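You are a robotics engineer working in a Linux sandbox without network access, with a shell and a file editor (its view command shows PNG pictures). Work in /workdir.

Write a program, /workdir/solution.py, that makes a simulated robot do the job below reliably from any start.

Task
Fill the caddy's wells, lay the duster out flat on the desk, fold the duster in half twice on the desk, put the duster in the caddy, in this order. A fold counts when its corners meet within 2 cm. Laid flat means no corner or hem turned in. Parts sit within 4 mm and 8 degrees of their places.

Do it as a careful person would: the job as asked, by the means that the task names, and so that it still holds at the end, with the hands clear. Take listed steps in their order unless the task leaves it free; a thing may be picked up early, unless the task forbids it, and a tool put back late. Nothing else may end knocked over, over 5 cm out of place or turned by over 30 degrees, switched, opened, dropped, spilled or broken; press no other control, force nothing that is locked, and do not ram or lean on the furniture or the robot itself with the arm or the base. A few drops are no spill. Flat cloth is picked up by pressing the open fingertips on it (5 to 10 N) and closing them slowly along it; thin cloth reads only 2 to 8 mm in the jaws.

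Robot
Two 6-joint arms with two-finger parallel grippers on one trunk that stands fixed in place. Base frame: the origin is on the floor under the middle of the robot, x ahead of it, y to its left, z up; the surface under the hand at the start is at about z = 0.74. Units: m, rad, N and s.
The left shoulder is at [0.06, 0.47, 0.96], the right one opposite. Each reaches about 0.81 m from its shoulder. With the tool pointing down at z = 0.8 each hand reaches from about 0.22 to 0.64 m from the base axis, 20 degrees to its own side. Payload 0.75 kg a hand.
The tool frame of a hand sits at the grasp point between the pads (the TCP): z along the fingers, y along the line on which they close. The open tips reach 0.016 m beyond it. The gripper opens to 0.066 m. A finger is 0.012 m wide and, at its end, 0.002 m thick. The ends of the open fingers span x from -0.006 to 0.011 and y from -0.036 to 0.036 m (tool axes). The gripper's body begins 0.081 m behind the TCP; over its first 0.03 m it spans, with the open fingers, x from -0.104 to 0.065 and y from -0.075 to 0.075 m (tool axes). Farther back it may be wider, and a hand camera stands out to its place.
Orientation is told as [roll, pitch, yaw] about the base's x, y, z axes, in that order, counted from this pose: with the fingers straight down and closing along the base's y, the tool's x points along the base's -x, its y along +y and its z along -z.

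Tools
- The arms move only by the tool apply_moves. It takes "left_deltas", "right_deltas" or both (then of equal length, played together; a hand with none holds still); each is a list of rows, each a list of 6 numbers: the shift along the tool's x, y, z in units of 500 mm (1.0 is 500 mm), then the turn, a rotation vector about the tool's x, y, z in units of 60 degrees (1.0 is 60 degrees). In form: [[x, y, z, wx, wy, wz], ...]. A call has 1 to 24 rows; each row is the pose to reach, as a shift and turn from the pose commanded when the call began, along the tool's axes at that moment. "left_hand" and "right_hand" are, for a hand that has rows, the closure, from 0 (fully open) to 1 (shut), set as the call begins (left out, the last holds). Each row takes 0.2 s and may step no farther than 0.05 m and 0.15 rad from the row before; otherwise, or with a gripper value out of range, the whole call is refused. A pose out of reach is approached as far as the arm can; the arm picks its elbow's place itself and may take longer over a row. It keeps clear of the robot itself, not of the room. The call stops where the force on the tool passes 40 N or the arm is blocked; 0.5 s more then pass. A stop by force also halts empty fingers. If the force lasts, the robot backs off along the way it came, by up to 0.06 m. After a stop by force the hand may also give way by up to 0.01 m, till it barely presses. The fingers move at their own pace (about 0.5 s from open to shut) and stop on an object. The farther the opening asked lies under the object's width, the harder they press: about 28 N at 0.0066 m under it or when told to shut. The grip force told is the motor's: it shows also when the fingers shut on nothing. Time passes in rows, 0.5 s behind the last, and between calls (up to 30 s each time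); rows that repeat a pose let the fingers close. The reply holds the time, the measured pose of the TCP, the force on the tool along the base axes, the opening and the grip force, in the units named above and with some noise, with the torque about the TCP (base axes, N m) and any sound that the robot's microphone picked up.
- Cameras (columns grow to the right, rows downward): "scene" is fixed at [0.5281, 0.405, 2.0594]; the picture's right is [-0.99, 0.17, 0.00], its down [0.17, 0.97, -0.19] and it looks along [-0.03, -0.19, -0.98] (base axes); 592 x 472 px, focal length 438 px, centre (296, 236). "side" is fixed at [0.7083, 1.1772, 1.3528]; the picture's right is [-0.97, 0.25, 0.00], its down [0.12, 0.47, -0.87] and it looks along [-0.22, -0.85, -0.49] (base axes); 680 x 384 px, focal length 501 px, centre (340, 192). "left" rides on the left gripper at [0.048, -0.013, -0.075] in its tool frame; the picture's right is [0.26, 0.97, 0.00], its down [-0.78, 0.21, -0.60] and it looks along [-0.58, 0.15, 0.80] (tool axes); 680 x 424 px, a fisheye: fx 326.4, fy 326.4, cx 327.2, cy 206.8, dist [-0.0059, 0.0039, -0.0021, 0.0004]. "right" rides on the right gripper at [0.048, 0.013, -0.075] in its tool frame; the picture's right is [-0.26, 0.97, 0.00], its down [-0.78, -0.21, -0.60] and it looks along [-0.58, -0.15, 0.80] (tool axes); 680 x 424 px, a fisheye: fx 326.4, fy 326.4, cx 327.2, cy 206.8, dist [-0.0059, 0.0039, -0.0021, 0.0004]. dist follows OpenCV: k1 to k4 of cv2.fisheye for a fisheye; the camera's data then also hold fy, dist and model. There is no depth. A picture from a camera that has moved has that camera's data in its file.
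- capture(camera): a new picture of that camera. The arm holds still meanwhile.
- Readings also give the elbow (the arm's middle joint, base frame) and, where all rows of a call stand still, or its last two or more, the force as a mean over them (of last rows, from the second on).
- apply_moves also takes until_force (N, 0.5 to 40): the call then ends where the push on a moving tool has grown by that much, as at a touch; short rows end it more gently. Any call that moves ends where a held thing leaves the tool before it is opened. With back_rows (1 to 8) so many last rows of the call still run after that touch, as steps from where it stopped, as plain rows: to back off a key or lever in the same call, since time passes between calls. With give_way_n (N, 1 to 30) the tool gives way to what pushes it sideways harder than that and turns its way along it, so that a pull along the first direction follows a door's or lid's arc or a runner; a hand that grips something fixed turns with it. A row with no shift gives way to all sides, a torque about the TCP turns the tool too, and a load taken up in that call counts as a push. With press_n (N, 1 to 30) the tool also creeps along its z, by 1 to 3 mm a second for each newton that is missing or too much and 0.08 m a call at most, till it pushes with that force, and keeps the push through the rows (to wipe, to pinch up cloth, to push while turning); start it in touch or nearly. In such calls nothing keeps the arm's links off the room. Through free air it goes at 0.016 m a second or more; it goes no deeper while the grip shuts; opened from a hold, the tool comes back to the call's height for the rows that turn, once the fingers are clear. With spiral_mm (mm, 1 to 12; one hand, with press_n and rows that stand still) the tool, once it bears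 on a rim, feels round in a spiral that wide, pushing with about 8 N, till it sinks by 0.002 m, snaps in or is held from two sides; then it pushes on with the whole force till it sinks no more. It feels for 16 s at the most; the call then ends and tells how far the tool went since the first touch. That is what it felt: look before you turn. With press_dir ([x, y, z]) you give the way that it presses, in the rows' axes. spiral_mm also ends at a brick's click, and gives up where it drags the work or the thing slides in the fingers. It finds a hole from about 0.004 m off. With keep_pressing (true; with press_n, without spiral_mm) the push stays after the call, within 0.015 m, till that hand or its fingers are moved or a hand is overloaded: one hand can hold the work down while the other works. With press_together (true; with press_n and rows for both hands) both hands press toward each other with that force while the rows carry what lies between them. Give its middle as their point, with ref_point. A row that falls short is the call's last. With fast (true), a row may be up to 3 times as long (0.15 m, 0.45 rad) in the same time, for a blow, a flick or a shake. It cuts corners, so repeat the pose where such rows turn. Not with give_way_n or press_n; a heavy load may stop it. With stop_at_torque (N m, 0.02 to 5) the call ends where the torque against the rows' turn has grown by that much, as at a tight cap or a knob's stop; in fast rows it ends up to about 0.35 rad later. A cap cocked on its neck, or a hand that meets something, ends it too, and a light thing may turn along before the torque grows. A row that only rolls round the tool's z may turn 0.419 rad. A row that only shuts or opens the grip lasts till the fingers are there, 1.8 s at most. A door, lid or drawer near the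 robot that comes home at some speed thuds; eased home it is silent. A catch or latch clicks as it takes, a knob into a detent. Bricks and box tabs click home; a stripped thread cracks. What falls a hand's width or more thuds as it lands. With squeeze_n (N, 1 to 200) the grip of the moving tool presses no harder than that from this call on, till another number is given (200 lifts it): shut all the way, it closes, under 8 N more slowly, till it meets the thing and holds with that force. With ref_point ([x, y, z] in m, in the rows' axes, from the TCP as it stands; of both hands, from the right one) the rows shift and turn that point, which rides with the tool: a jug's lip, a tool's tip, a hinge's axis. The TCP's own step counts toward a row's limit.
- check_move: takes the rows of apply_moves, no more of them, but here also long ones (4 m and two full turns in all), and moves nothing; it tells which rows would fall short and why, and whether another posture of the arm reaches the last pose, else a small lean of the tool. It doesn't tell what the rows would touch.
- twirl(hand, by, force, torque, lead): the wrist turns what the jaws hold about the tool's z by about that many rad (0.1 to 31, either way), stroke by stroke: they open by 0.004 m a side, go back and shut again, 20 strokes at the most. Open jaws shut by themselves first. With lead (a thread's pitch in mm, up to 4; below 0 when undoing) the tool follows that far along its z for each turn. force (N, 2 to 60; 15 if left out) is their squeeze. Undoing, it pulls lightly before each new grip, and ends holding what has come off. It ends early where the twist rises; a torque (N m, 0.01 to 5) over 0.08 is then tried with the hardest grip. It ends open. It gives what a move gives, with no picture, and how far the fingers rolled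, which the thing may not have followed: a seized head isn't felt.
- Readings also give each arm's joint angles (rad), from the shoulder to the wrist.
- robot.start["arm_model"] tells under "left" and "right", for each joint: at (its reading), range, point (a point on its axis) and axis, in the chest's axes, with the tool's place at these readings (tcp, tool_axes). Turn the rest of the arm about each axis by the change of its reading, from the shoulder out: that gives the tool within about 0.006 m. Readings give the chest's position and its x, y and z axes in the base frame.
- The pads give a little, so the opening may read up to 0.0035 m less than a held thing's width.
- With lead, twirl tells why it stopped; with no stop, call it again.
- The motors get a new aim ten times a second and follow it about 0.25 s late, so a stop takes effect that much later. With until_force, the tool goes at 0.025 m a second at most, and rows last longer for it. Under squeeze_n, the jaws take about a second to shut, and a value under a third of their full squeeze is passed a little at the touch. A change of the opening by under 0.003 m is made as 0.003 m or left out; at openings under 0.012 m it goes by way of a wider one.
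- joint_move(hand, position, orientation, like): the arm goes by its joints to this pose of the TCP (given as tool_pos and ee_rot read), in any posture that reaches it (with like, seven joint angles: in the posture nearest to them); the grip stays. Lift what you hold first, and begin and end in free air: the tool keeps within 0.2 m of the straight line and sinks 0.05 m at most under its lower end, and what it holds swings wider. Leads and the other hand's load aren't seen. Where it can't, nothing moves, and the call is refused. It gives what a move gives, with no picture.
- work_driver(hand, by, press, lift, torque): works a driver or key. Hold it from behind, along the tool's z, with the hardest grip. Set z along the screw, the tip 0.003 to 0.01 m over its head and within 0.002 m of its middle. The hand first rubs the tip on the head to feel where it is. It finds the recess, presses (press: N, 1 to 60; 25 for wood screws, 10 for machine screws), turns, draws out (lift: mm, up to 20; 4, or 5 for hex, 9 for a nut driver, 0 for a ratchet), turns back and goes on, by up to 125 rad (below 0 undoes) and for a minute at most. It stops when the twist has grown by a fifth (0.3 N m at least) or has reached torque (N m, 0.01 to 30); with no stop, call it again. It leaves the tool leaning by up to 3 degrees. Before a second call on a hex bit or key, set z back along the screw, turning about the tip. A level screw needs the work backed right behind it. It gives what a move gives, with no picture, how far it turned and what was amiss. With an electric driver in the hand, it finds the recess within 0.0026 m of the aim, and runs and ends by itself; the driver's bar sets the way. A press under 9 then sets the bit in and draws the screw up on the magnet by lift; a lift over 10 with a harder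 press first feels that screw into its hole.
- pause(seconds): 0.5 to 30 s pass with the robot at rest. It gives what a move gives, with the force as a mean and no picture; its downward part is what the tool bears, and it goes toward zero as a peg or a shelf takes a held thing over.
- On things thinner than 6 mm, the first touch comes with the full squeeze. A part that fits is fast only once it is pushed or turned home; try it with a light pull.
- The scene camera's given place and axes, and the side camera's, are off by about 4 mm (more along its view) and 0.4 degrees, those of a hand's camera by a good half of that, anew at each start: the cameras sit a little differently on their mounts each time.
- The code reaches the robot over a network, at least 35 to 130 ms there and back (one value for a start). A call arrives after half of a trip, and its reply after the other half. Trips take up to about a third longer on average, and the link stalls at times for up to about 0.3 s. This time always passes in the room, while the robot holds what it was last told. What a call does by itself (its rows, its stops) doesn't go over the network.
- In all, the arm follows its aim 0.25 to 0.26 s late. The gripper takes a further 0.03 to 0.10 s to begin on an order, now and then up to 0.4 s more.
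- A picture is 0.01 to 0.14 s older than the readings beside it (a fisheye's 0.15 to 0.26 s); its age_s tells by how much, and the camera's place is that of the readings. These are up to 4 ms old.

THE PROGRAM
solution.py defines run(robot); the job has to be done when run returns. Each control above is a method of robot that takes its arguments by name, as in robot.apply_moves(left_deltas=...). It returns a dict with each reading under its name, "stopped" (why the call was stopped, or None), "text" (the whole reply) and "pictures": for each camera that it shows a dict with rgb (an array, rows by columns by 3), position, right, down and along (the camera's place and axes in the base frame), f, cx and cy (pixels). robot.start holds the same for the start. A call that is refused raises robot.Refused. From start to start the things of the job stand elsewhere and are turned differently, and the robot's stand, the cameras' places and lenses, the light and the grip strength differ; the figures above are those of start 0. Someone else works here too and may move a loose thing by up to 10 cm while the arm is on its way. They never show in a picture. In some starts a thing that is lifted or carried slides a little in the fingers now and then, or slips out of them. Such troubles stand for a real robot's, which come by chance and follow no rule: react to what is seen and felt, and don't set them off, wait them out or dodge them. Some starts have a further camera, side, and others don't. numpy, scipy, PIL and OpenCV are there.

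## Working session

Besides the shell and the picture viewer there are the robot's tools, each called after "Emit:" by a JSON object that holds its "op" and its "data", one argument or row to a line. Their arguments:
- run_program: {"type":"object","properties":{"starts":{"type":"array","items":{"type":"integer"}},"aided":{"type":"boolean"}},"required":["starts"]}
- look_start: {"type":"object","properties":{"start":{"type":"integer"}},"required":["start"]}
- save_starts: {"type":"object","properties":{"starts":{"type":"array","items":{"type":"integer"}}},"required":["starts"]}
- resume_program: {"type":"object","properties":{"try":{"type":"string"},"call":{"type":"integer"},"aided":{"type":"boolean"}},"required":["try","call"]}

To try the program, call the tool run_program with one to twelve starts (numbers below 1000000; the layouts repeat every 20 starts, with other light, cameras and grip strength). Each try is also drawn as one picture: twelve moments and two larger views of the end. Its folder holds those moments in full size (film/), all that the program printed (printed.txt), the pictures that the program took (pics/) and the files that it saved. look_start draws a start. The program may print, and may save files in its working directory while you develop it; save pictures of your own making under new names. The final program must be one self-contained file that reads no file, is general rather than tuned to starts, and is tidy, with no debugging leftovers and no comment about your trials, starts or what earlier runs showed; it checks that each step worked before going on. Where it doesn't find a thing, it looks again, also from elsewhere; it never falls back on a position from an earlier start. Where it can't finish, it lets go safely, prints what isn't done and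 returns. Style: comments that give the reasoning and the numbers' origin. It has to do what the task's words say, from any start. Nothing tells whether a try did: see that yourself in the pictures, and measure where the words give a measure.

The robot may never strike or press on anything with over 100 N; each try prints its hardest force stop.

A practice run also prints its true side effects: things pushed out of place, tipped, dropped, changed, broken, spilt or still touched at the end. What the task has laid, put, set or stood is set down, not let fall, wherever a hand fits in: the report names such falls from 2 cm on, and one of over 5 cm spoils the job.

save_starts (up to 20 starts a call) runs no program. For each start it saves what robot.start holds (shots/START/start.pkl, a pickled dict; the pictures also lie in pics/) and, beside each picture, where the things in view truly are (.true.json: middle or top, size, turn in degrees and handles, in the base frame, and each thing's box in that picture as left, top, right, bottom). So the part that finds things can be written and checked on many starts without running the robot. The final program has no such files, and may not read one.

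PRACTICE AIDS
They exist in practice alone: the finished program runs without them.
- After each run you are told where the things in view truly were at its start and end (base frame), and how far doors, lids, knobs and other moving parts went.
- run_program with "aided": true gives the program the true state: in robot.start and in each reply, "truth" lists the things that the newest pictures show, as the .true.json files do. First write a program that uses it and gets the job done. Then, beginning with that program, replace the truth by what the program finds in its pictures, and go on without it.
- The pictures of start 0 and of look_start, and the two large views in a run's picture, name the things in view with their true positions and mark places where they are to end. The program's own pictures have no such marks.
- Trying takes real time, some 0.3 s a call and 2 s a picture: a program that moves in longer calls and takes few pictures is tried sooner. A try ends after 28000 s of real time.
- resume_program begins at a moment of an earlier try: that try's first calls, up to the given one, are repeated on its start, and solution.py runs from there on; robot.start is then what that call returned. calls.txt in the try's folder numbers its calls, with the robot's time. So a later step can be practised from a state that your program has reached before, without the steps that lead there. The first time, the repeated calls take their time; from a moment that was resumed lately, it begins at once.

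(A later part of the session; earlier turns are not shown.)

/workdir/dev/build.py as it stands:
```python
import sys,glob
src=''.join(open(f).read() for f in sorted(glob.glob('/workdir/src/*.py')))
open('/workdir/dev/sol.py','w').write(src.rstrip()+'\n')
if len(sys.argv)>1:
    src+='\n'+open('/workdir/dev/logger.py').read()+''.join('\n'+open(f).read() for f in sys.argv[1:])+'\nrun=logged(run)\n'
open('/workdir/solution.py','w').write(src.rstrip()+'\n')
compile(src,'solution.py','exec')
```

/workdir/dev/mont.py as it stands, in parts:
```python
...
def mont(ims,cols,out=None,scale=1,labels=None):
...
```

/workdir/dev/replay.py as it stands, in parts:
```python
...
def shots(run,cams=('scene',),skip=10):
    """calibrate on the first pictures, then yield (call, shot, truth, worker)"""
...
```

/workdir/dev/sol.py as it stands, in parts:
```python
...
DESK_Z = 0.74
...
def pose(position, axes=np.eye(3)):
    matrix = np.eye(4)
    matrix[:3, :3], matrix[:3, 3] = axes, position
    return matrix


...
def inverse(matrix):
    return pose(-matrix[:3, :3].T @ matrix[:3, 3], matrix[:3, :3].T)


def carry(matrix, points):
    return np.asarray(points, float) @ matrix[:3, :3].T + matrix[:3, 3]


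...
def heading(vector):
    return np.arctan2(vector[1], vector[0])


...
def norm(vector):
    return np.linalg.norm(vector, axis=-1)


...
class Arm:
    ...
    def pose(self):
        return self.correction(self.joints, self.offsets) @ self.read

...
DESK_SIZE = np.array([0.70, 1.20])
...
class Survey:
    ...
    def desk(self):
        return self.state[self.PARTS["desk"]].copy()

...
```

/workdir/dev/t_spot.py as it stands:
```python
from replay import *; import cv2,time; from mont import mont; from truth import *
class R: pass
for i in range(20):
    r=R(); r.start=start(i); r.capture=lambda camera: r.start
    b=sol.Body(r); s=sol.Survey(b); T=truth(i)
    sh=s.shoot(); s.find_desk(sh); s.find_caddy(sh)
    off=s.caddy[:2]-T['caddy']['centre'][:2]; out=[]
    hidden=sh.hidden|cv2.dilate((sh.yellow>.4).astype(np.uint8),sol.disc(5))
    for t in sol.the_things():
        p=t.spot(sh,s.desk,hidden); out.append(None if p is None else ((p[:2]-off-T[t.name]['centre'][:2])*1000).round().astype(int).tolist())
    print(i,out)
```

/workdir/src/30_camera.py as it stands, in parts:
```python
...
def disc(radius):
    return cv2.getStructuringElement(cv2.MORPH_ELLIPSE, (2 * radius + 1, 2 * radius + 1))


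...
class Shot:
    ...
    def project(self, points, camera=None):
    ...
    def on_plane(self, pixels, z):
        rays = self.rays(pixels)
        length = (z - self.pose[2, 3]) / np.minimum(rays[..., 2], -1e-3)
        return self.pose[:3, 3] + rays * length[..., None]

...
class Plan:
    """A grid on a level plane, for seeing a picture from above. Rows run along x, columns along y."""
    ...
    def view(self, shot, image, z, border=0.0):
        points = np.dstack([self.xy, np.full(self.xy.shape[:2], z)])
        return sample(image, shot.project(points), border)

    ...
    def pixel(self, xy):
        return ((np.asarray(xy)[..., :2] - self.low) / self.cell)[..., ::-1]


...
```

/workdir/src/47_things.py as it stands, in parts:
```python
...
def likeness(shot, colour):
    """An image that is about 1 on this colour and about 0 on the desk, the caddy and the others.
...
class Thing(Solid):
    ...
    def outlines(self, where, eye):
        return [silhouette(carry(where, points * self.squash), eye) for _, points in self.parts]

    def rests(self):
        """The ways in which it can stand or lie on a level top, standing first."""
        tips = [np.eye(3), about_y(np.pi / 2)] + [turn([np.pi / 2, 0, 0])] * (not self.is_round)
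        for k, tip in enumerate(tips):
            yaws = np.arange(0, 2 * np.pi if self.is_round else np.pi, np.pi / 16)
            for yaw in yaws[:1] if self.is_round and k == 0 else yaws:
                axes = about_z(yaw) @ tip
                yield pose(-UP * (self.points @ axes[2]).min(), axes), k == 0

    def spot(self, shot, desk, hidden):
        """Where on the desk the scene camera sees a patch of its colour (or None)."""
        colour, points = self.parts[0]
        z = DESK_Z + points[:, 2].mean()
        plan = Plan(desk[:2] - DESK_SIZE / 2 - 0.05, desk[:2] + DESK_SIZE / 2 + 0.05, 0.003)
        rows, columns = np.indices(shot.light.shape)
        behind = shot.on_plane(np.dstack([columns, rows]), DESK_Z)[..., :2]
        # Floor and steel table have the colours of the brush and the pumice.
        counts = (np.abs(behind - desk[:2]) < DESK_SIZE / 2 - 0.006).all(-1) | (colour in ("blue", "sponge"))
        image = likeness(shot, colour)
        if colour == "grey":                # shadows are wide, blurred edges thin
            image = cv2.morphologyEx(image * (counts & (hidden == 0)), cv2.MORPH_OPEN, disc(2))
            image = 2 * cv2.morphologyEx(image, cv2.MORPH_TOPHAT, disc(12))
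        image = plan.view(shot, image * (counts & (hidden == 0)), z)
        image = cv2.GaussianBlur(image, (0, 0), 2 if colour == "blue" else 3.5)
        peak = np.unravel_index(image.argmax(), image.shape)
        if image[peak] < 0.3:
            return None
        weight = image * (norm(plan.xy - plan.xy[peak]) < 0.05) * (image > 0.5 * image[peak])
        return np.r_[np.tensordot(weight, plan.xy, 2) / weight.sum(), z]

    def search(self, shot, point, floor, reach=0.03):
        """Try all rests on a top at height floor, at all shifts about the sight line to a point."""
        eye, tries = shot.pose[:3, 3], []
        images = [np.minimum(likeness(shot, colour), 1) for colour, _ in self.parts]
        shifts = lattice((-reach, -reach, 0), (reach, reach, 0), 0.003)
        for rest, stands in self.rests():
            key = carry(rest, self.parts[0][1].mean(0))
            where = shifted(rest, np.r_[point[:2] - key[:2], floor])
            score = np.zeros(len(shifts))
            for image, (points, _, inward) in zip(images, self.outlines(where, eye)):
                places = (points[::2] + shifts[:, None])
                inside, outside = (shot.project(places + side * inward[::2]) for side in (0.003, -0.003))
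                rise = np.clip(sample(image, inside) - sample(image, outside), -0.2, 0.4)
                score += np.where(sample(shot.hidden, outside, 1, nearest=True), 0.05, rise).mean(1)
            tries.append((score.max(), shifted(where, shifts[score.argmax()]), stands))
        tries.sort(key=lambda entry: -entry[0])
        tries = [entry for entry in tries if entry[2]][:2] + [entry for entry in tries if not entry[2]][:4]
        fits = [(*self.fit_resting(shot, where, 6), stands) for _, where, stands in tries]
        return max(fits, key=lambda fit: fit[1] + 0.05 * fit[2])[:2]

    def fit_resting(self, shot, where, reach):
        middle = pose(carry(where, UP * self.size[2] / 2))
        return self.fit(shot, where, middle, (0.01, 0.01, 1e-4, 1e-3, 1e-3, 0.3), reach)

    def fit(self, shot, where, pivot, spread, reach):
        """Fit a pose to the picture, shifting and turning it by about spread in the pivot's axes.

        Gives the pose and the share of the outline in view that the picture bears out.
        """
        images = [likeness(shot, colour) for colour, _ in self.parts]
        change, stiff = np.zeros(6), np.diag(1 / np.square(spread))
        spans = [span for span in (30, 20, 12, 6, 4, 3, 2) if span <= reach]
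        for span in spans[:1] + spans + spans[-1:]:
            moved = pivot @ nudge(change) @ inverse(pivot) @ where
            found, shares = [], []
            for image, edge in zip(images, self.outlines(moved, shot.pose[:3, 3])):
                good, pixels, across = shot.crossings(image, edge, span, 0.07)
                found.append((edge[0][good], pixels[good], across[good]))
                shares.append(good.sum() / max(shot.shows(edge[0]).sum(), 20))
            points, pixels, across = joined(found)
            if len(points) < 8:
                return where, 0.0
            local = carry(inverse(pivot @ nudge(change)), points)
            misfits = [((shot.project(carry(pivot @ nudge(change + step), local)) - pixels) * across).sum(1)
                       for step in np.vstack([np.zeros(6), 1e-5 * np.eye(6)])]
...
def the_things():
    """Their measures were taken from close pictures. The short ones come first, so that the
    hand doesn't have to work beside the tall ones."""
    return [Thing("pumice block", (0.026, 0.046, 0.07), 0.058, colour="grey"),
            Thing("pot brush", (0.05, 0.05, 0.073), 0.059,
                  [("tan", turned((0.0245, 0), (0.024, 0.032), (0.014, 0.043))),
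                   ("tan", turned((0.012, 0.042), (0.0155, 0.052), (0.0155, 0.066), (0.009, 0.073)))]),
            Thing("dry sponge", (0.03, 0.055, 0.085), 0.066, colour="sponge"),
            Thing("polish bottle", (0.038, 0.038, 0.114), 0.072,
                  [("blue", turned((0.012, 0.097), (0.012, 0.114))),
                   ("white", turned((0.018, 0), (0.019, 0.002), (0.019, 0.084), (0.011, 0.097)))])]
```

View /workdir/dev/a.png

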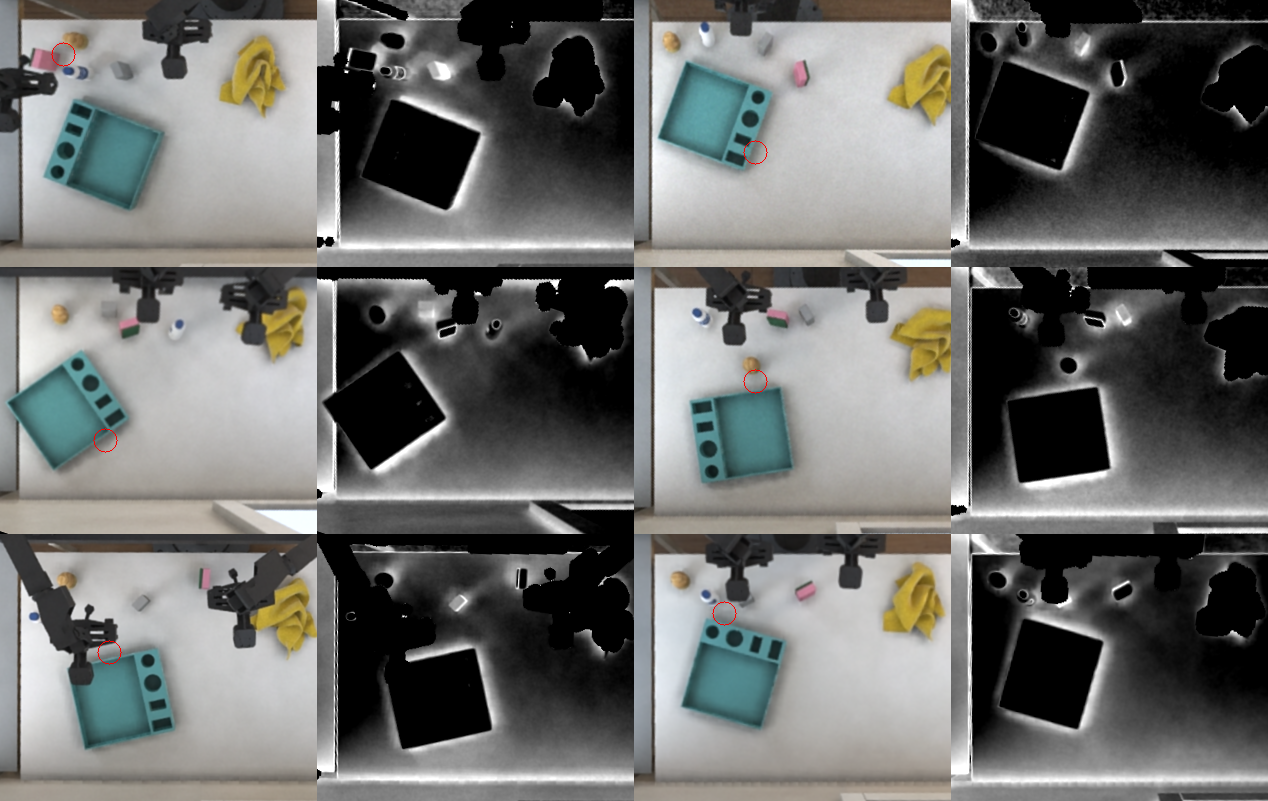

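```bash
cd /workdir && python3 - <<'E'
s=open('/workdir/src/47_things.py').read()
old=s[s.index("    def spot(self"):s.index("    def search(self")]
new='''    def spots(self, shot, desk):
        """Where the scene camera sees patches of its colour on the desk, the likeliest first."""
        colour, points = self.parts[0]
        z = DESK_Z + points[:, 2].mean()
        plan = Plan(desk[:2] - DESK_SIZE / 2 - 0.03, desk[:2] + DESK_SIZE / 2 + 0.03, 0.003)
        if colour == "grey":
            # Shadows are grey, too, but they lie beside something dark or coloured. In the caddy
            # it shows as a gap in the teal.
            plain = (np.hypot(shot.teal, shot.yellow) < 0.04).astype(np.uint8)
            dark = cv2.morphologyEx(shot.white, cv2.MORPH_BLACKHAT, disc(11)) / 0.2
            image = np.maximum(np.minimum(dark, 1) * cv2.erode(plain, disc(3)), cv2.morphologyEx(
                cv2.morphologyEx(plain, cv2.MORPH_OPEN, disc(3)), cv2.MORPH_TOPHAT, disc(14))
                * (cv2.blur(shot.teal, (31, 31)) > 0.13))
        else:
            image = likeness(shot, colour)
        counts = (shot.hidden == 0) & (cv2.dilate(shot.yellow, disc(3)) < 0.4)
        if colour in ("grey", "tan"):       # as are the steel table and the floor
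            rows, columns = np.indices(image.shape)
            behind = shot.on_plane(np.dstack([columns, rows]), DESK_Z)[..., :2]
            counts &= (np.abs(behind - desk[:2]) < DESK_SIZE / 2 - 0.008).all(-1)
        image = cv2.GaussianBlur(plan.view(shot, (image * counts).astype(np.float32), z), (0, 0), 3)
        found = []
        while image.max() > 0.15 and len(found) < 4:
            near = norm(plan.xy - plan.xy[np.unravel_index(image.argmax(), image.shape)]) < 0.04
            found.append(np.r_[plan.xy[near & (image > 0.6 * image.max())].mean(0), z])
            image[near] = 0
        return found

'''
s=s.replace(old,new); open('/workdir/src/47_things.py','w').write(s)
s=open('dev/t_spot.py').read().replace("p=t.spot(sh,s.desk,hidden); out.append(None if p is None else ((p[:2]-off-T[t.name]['centre'][:2])*1000).round().astype(int).tolist())","out.append([int(sol.norm(p[:2]-off-T[t.name]['centre'][:2])*1000) for p in t.spots(sh,s.desk)])")
open('dev/t_spot.py','w').write(s)
E
python3 dev/build.py; cd dev; python3 t_spot.py
cat > t_fit.py <<'E'
from replay import *; import cv2,time; from mont import mont
ims=[];lab=[]
def show(shot,t,where,half=110):
    im=np.clip(shot.colour*190,0,255).astype(np.uint8)[...,::-1].copy()
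    for e in t.outlines(where,shot.pose[:3,3]):
        for p in shot.project(e[0]): cv2.circle(im,tuple(p.round().astype(int).tolist()),1,(0,0,255),-1)
    x,y=shot.project(sol.carry(where,sol.UP*t.size[2]/2)).astype(int); im=cv2.copyMakeBorder(im,half,half,half,half,0)
    return im[y:y+2*half,x:x+2*half]
if __name__=='__main__':
  rng=np.random.default_rng(0)
  for run in ('010_start6','010_start11','010_start13'):
    things={t.name:t for t in sol.the_things()}; order=['polish bottle','pot brush','pumice block','dry sponge']
    for k,(i,shot,T,w) in enumerate(shots(run,('right',))):
        if k>=20: break
        t=things[order[k//5]]; c=np.array(T[t.name]['centre']); t0=time.time()
        if k%5==0:
            where,share=t.search(shot,c+np.r_[rng.normal(0,.01,2),0],.74)
        elif k%5<3: where,share=t.fit_resting(shot,where,12)
        else:
            hand=w.survey.hand(shot)
            if k%5==3: held=sol.inverse(hand)@where
            if t.name=='dry sponge': t.squash[0]=w.right.width/.03
            where,share=t.fit(shot,hand@held,hand,(.004,.002,.006,.02,.08,.02),20); held=sol.inverse(hand)@where
        m=sol.carry(where,sol.UP*t.size[2]/2)
        print(run[-2:],t.name[:6],k%5,'%.2f'%share,((m-c)*1000).round(1),'yaw %.1f'%(0 if t.is_round else (np.degrees(sol.heading(where[:2,0]))-T[t.name]['yaw']+90)%180-90),'tilt %.1f'%np.degrees(np.arccos(min(1,where[2,2]))),T[t.name]['tilt'],'hy %.1f'%(1000*sol.carry(sol.inverse(w.survey.hand(shot)),m)[1]) if k%5>2 else '','%.1fs'%(time.time()-t0) if k%5==0 else '')
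        if run=='010_start13': ims.append(show(shot,t,where,130))
  mont(ims,5,'/workdir/dev/a.png',1)
E
python3 t_fit.py
```

```text
0 [[11, 45, 75, 180], [3, 556, 40, 598], [10, 26, 37, 1256], [1, 45]]
1 [[11, 144, 635, 615], [1, 811, 826, 36], [2, 40, 41, 692], [1, 1011, 881]]
2 [[18, 124, 72, 31], [1, 33, 728, 798], [6, 45, 41], [3, 717, 684, 662]]
3 [[9, 637, 773, 580], [3, 738, 720, 715], [3, 32, 35, 764], [2]]
4 [[17, 733, 860, 105], [1, 699, 658, 33], [1, 31, 37, 618], [2, 769, 726, 667]]
5 [[24, 45, 139, 115], [4, 36, 748, 664], [3, 34, 709, 49], [2, 46]]
6 [[23, 30, 203, 68], [4, 573, 593, 37], [1, 40, 40, 1006], [2, 46]]
7 [[5, 275, 29, 309], [1, 534, 604, 591], [2, 38, 36, 919], [0, 42]]
8 [[15, 18, 632, 629], [2, 524, 572, 33], [2, 39, 40, 562], [1]]
9 [[8, 54, 163, 27], [0, 722, 626, 737], [3, 34, 44, 425], [1]]
10 [[11, 196, 251, 290], [4, 584, 703, 39], [10, 33, 1131, 1148], [2]]
11 [[19, 84, 157, 167], [728, 1, 757, 787], [3, 44, 38, 614], [1]]
12 [[22, 101, 79, 28], [1, 615, 706, 493], [4, 495, 467, 442], [3]]
13 [[9, 546, 210, 574], [5, 706, 710, 30], [4, 891, 860, 898], [2]]
14 [[125, 23, 124, 93], [1, 649, 627, 545], [2, 36, 42, 38], [1, 759, 958, 880]]
15 [[30, 68, 21, 386], [1, 456, 435, 36], [1, 36, 47], [3, 46, 728, 697]]
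16 [[3, 74, 37, 251], [3, 718, 786, 740], [4, 37, 873, 845], [2]]
17 [[3, 83, 184, 36], [3, 477, 581, 620], [6, 504, 39, 514], [3]]
18 [[7, 331, 595, 662], [844, 1, 801, 726], [2, 39, 41, 720], [1, 41]]
19 [[176, 17, 71, 530], [1, 717, 770, 757], [2, 39, 902, 859], [1]]
t6 polish 0 0.77 [ 1.9 -0.1 -0. ] yaw 0.0 tilt 0.0 0  0.1s
t6 polish 1 0.48 [ 2.2  0.5 -0. ] yaw 0.0 tilt 0.0 0  
t6 polish 2 0.62 [ 1.6  1.1 -0. ] yaw 0.0 tilt 0.0 0  
t6 polish 3 0.79 [ 2.2  0.9 -0.7] yaw 0.0 tilt 0.3 0 hy 1.4 
t6 polish 4 0.67 [ 4.9  2.  -1.4] yaw 0.0 tilt 3.5 0 hy 0.7 
t6 pot br 0 0.69 [1.6 1.  0.5] yaw 0.0 tilt 0.0 0  0.1s
t6 pot br 1 0.73 [1.9 1.3 0.5] yaw 0.0 tilt 0.0 0  
t6 pot br 2 0.63 [1.6 1.2 0.5] yaw 0.0 tilt 0.0 0  
t6 pot br 3 0.61 [0.1 0.6 4. ] yaw 0.0 tilt 2.8 0 hy 2.0 
t6 pot br 4 0.61 [0.3 0.3 2.8] yaw 0.0 tilt 3.0 0 hy 2.0 
t6 pumice 0 0.98 [ 1.3  0.3 -0. ] yaw -2.1 tilt 0.0 0  0.1s
t6 pumice 1 0.87 [ 1.7  1.1 -0. ] yaw -0.4 tilt 0.0 0  
t6 pumice 2 0.75 [ 1.9  1.2 -0.1] yaw -0.2 tilt 0.0 0  
t6 pumice 3 0.96 [ 1.8 -0.7 -1.7] yaw -0.5 tilt 0.7 0 hy 1.7 
t6 pumice 4 0.98 [ 2.6 -0.9 -1.3] yaw 0.0 tilt 0.5 0 hy 1.6 
t6 dry sp 0 0.74 [1.9 0.  0.5] yaw 6.8 tilt 0.0 0  0.1s
t6 dry sp 1 0.78 [0.9 1.6 0.5] yaw 0.4 tilt 0.0 0  
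t6 dry sp 2 0.53 [2.9 1.3 0.5] yaw 1.0 tilt 0.0 0  
t6 dry sp 3 0.87 [ 3.5  0.8 -1. ] yaw -0.3 tilt 1.0 0 hy 1.9 
t6 dry sp 4 0.89 [ 3.4  1.5 -1.9] yaw -0.4 tilt 0.6 0 hy 1.7 
11 polish 0 0.76 [ 5.5 -0.6 -0. ] yaw 0.0 tilt 0.0 0  0.2s
11 polish 1 0.81 [ 6.8  0.4 -0. ] yaw 0.0 tilt 0.0 0  
11 polish 2 0.65 [ 7.9  0.9 -0. ] yaw 0.0 tilt 0.0 0  
11 polish 3 0.77 [6.4 0.2 1.7] yaw 0.0 tilt 1.1 1 hy 0.4 
11 polish 4 0.63 [9.3 3.4 0. ] yaw 0.0 tilt 3.8 1 hy 0.4 
11 pot br 0 0.78 [7.1 0.7 0.5] yaw 0.0 tilt 0.0 0  0.2s
11 pot br 1 0.73 [7.3 0.3 0.5] yaw 0.0 tilt 0.0 0  
11 pot br 2 0.49 [6.1 0.6 0.5] yaw 0.0 tilt 0.0 0  
11 pot br 3 0.68 [5.5 1.7 4.8] yaw 0.0 tilt 1.4 0 hy 0.5 
11 pot br 4 0.73 [6.8 0.7 2.6] yaw 0.0 tilt 0.6 1 hy 0.5 
11 pumice 0 0.50 [1.1 3.5 0. ] yaw 60.7 tilt 0.0 0  0.1s
11 pumice 1 0.20 [ 3.7  4.8 -0. ] yaw 54.3 tilt 0.0 0  
11 pumice 2 0.23 [ 4.   4.2 -0. ] yaw 53.0 tilt 0.0 0  
11 pumice 3 0.29 [3.3 4.  5.1] yaw 52.0 tilt 0.3 0 hy 3.0 
11 pumice 4 0.25 [4.3 3.1 4.1] yaw 52.3 tilt 1.0 0 hy 2.4 
11 dry sp 0 0.75 [7.5 0.5 0.5] yaw 6.8 tilt 0.0 0  0.1s
11 dry sp 1 0.95 [6.7 1.4 0.5] yaw 0.6 tilt 0.0 0  
11 dry sp 2 0.93 [7.8 1.4 0.4] yaw 0.7 tilt 0.0 0  
11 dry sp 3 0.87 [8.1 1.5 0.7] yaw 0.2 tilt 0.3 0 hy 0.3 
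11 dry sp 4 0.89 [ 8.4  1.3 -0.1] yaw 0.1 tilt 0.3 0 hy 0.2 
13 polish 0 0.59 [-6.9 -1.7 -0. ] yaw 0.0 tilt 0.0 0  0.2s
13 polish 1 0.51 [-6.5 -1.5 -0. ] yaw 0.0 tilt 0.0 0  
13 polish 2 0.65 [-4.4 -1.8 -0. ] yaw 0.0 tilt 0.0 0  
13 polish 3 0.80 [-5.7 -1.7  0.3] yaw 0.0 tilt 0.6 1 hy -0.5 
13 polish 4 0.68 [-4.1 -1.   0. ] yaw 0.0 tilt 2.5 0 hy -0.1 
13 pot br 0 0.78 [-6.5  2.3  0.5] yaw 0.0 tilt 0.0 0  0.2s
13 pot br 1 0.72 [-4.5  0.8  0.5] yaw 0.0 tilt 0.0 0  
13 pot br 2 0.65 [-4.2  1.   0.6] yaw 0.0 tilt 0.0 0  
13 pot br 3 0.65 [-5.4  1.   0.9] yaw 0.0 tilt 0.4 0 hy -0.1 
13 pot br 4 0.66 [-7.7  0.3  3.4] yaw 0.0 tilt 2.5 0 hy 0.0 
13 pumice 0 0.98 [-2.2  2.2 -0. ] yaw -0.3 tilt 0.0 0  0.1s
13 pumice 1 0.85 [-4.   1.5 -0. ] yaw -0.2 tilt 0.0 0  
13 pumice 2 0.75 [-3.7  0.9 -0.1] yaw -0.1 tilt 0.0 0  
13 pumice 3 0.78 [-2.9  0.1 -1.2] yaw -0.2 tilt 0.8 1 hy -0.1 
13 pumice 4 0.95 [-3.1  0.5 -1.5] yaw -0.9 tilt 0.9 1 hy -0.3 
13 dry sp 0 0.81 [-1.9  4.8  0.5] yaw -5.5 tilt 0.0 0  0.1s
13 dry sp 1 0.88 [-2.8  2.9  0.5] yaw -0.2 tilt 0.0 0  
13 dry sp 2 0.74 [-2.   2.8  0.5] yaw 0.0 tilt 0.0 0  
13 dry sp 3 0.90 [-0.7  2.7 -0.3] yaw -0.1 tilt 0.5 1 hy -0.3 
13 dry sp 4 0.90 [-0.8  2.4 -0.8] yaw 0.3 tilt 0.6 1 hy -0.5 
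```

View /workdir/dev/a.png

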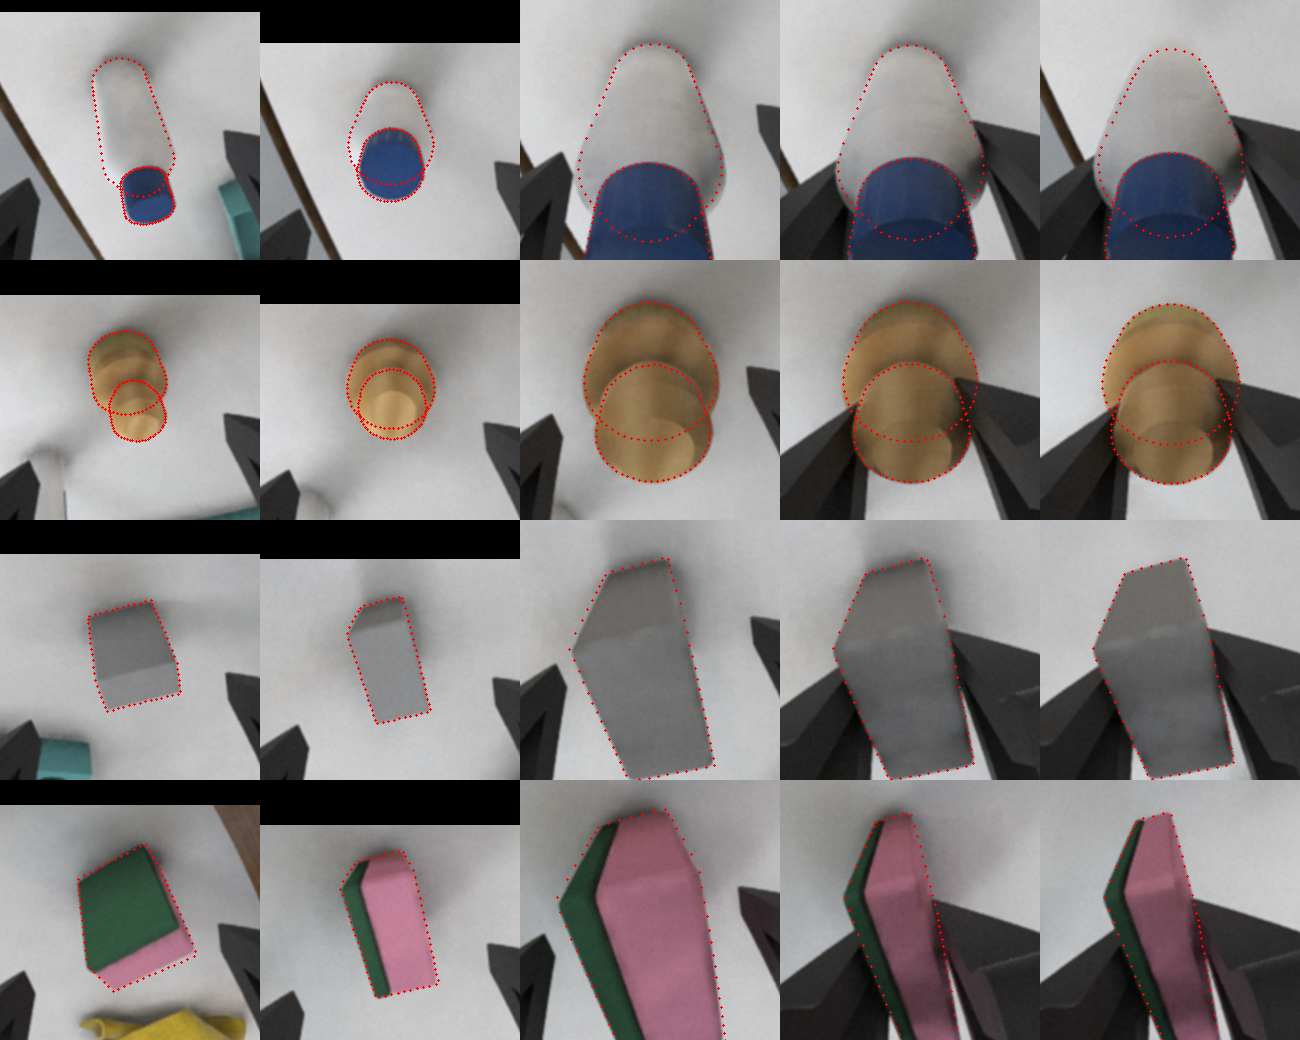

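```bash
cd /workdir && python3 - <<'E'
s=open('/workdir/src/47_things.py').read()
s=s.replace("(cv2.dilate(shot.yellow, disc(3)) < 0.4)","(cv2.dilate(shot.yellow, disc(6)) < 0.38)")
s=s.replace('''    def rests(self):''','''    def open_outlines(self, where, shot):
        """Its parts' outlines, without what runs over another part and so doesn't show."""
        edges = self.outlines(where, shot.pose[:3, 3])
        rings = [shot.project(points).astype(np.float32) for points, _, _ in edges]
        for k, (colour, _) in enumerate(self.parts):
            if len(edges) == 2 and colour != "blue":
                out = [cv2.pointPolygonTest(rings[1 - k], pixel.tolist(), True) < -1 for pixel in rings[k]]
                edges[k] = tuple(part[out] for part in edges[k])
        return edges

    def rests(self):''')
s=s.replace('''        eye, tries = shot.pose[:3, 3], []
''','''        tries = []
''')
s=s.replace('''            for image, (points, _, inward) in zip(images, self.outlines(where, eye)):
                places = (points[::2] + shifts[:, None])
''','''            for image, (points, _, inward) in zip(images, self.open_outlines(where, shot)):
                if not len(points):
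                    continue
                places = points[::2] + shifts[:, None]
''')
s=s.replace(".mean(1)\n            tries",".sum(1)\n            tries")
s=s.replace("[:2] + [entry for entry in tries if not entry[2]][:4]","[:6] + [entry for entry in tries if not entry[2]][:6]")
s=s.replace("(0.01, 0.01, 1e-4, 1e-3, 1e-3, 0.3)","(0.01, 0.01, 0.001, 0.002, 0.002, 0.3)")
s=s.replace("(30, 20, 12, 6, 4, 3, 2) if span <= reach]\n        for span in spans[:1] + spans + spans[-1:]:","(30, 20, 12, 6, 4, 3) if span <= reach]\n        for span in spans[:1] + spans + spans[-1:]:")
s=s.replace('''            for image, edge in zip(images, self.outlines(moved, shot.pose[:3, 3])):
                good''','''            for image, edge in zip(images, self.open_outlines(moved, shot)):
                if not len(edge[0]):
                    continue
                good''')
s=s.replace("(0.019, 0.084), (0.011, 0.097)","(0.019, 0.084), (0.017, 0.09), (0.011, 0.097)")
open('/workdir/src/47_things.py','w').write(s)
E
python3 dev/build.py; cd dev; python3 t_fit.py | awk '{printf "%s | ", $0; if (NR%5==0) print ""}' | sed 's/yaw 0.0//g; s/  */ /g; s/polish//g; s/pot br//g; s/dry sp//g; s/pumice//g'
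```

```text
t6  0 0.88 [ 2.6 0.5 -0.8] tilt 0.0 0 0.2s | t6  1 0.88 [ 2.6 1. -3.1] tilt 0.1 0 | t6  2 0.86 [ 2.5 1. -1.4] tilt 0.1 0 | t6  3 0.88 [ 2.3 0.9 -0.8] tilt 0.4 0 hy 1.3 | t6  4 0.76 [ 5.8 1.1 -1.5] tilt 4.3 0 hy -0.5 | 
t6  0 0.97 [1.7 1.2 0.2] tilt 0.0 0 0.1s | t6  1 1.00 [1.4 1.2 1.4] tilt 0.0 0 | t6  2 0.97 [1. 1.1 1.5] tilt 0.1 0 | t6  3 0.89 [0.6 0.9 3.2] tilt 2.1 0 hy 1.9 | t6  4 0.92 [0.3 0.4 2.9] tilt 3.0 0 hy 2.1 | 
t6  0 1.00 [ 2.8 0.6 -2.5] yaw -0.4 tilt 0.0 0 0.1s | t6  1 0.95 [ 2.1 0.2 -2. ] yaw -0.6 tilt 0.0 0 | t6  2 1.00 [ 2.7 -0.5 -1.7] yaw -0.7 tilt 0.0 0 | t6  3 0.96 [ 1.8 -0.7 -1.7] yaw -0.7 tilt 0.8 0 hy 1.6 | t6  4 0.93 [ 2.6 -0.9 -1.3] yaw -0.1 tilt 0.5 0 hy 1.6 | 
t6  0 0.89 [ 2.2 0.4 -0.6] yaw 6.0 tilt 0.0 0 0.1s | t6  1 1.00 [ 2. 1.2 -1.8] yaw -0.4 tilt 0.0 0 | t6  2 1.00 [ 3.4 0.5 -2. ] yaw -0.7 tilt 0.0 0 | t6  3 0.91 [ 3.4 0.7 -1. ] yaw -0.6 tilt 1.0 0 hy 1.9 | t6  4 0.89 [ 3.4 1.5 -1.9] yaw -0.4 tilt 0.5 0 hy 1.7 | 
11  0 0.81 [ 6.9 0.3 -1.3] tilt 0.0 0 0.2s | 11  1 0.90 [ 7.4 0.9 -1.9] tilt 0.1 0 | 11  2 0.76 [6.7 0.6 1.6] tilt 0.1 0 | 11  3 0.85 [6.5 0.2 1.6] tilt 1.1 1 hy 0.4 | 11  4 0.70 [ 9.6 3.9 -0. ] tilt 4.3 1 hy 0.6 | 
11  0 0.99 [6.6 0.9 1.3] tilt 0.0 0 0.2s | 11  1 1.00 [6.2 0.9 2.9] tilt 0.0 0 | 11  2 0.96 [5.6 1.4 3.4] tilt 0.0 0 | 11  3 0.96 [6.4 1.4 3.3] tilt 0.2 0 hy 0.5 | 11  4 0.89 [5.9 1. 4.2] tilt 2.0 1 hy 0.4 | 
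11  0 0.80 [ 7.1 0.7 -0. ] yaw 1.7 tilt 0.0 0 0.2s | 11  1 0.87 [ 7.1 1.6 -0.6] yaw -0.8 tilt 0.0 0 | 11  2 0.90 [ 7.8 1.1 -0. ] yaw -0.1 tilt 0.0 0 | 11  3 0.88 [6. 1.9 1.3] yaw -1.5 tilt 3.2 0 hy 1.6 | 11  4 0.98 [ 7.8 0.5 -0.6] yaw -0.4 tilt 0.4 0 hy 0.6 | 
11  0 1.00 [ 7.6 1.9 -2.1] yaw 1.3 tilt 0.0 0 0.2s | 11  1 1.00 [ 8.1 1.3 -1.9] yaw 0.3 tilt 0.0 0 | 11  2 1.00 [ 8.6 1.3 -0.4] yaw 0.2 tilt 0.1 0 | 11  3 0.89 [8.2 1.5 0.6] yaw 0.3 tilt 0.3 0 hy 0.3 | 11  4 0.91 [ 8.6 1.3 -0.2] yaw 0.3 tilt 0.5 0 hy 0.2 | 
13  0 0.78 [-4.6 -1.1 -1.8] tilt 0.0 0 0.2s | 13  1 0.86 [-5.6 -1.3 -3.6] tilt 0.1 0 | 13  2 0.85 [-4.7 -1.7 0.7] tilt 0.1 0 | 13  3 0.87 [-5.7 -1.7 0.3] tilt 0.6 1 hy -0.5 | 13  4 0.69 [-3.9 -1. 0. ] tilt 2.8 0 hy -0.1 | 
13  0 1.00 [-6. 2.5 -0.3] tilt 0.0 0 0.2s | 13  1 1.00 [-4.9 0.8 1.2] tilt 0.0 0 | 13  2 1.00 [-4.9 1.1 1.6] tilt 0.1 0 | 13  3 0.93 [-6.1 0.9 2.1] tilt 1.4 0 hy -0.1 | 13  4 0.91 [-7. 0.4 2.4] tilt 1.6 0 hy -0.1 | 
13  0 1.00 [-1.7 2.8 -1.6] yaw -0.4 tilt 0.0 0 0.2s | 13  1 0.87 [-3.7 1. -1.4] yaw 0.1 tilt 0.1 0 | 13  2 0.92 [-3.1 0.2 -1. ] yaw -0.2 tilt 0.1 0 | 13  3 0.83 [-3. -0. -1.2] yaw -0.2 tilt 0.8 1 hy -0.2 | 13  4 0.92 [-3.1 0.4 -1.6] yaw -1.0 tilt 1.0 1 hy -0.4 | 
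13  0 1.00 [-0.5 6.4 -1.9] yaw -0.5 tilt 0.0 0 0.2s | 13  1 1.00 [-1.4 2.6 -2.1] yaw -0.7 tilt 0.0 0 | 13  2 0.97 [-0.4 2.4 -0.8] yaw -0.8 tilt 0.1 0 | 13  3 0.92 [-0.7 2.7 -0.4] yaw -0.1 tilt 0.6 1 hy -0.3 | 13  4 0.94 [-0.8 2.4 -0.8] yaw 0.3 tilt 0.6 1 hy -0.5 | 
```

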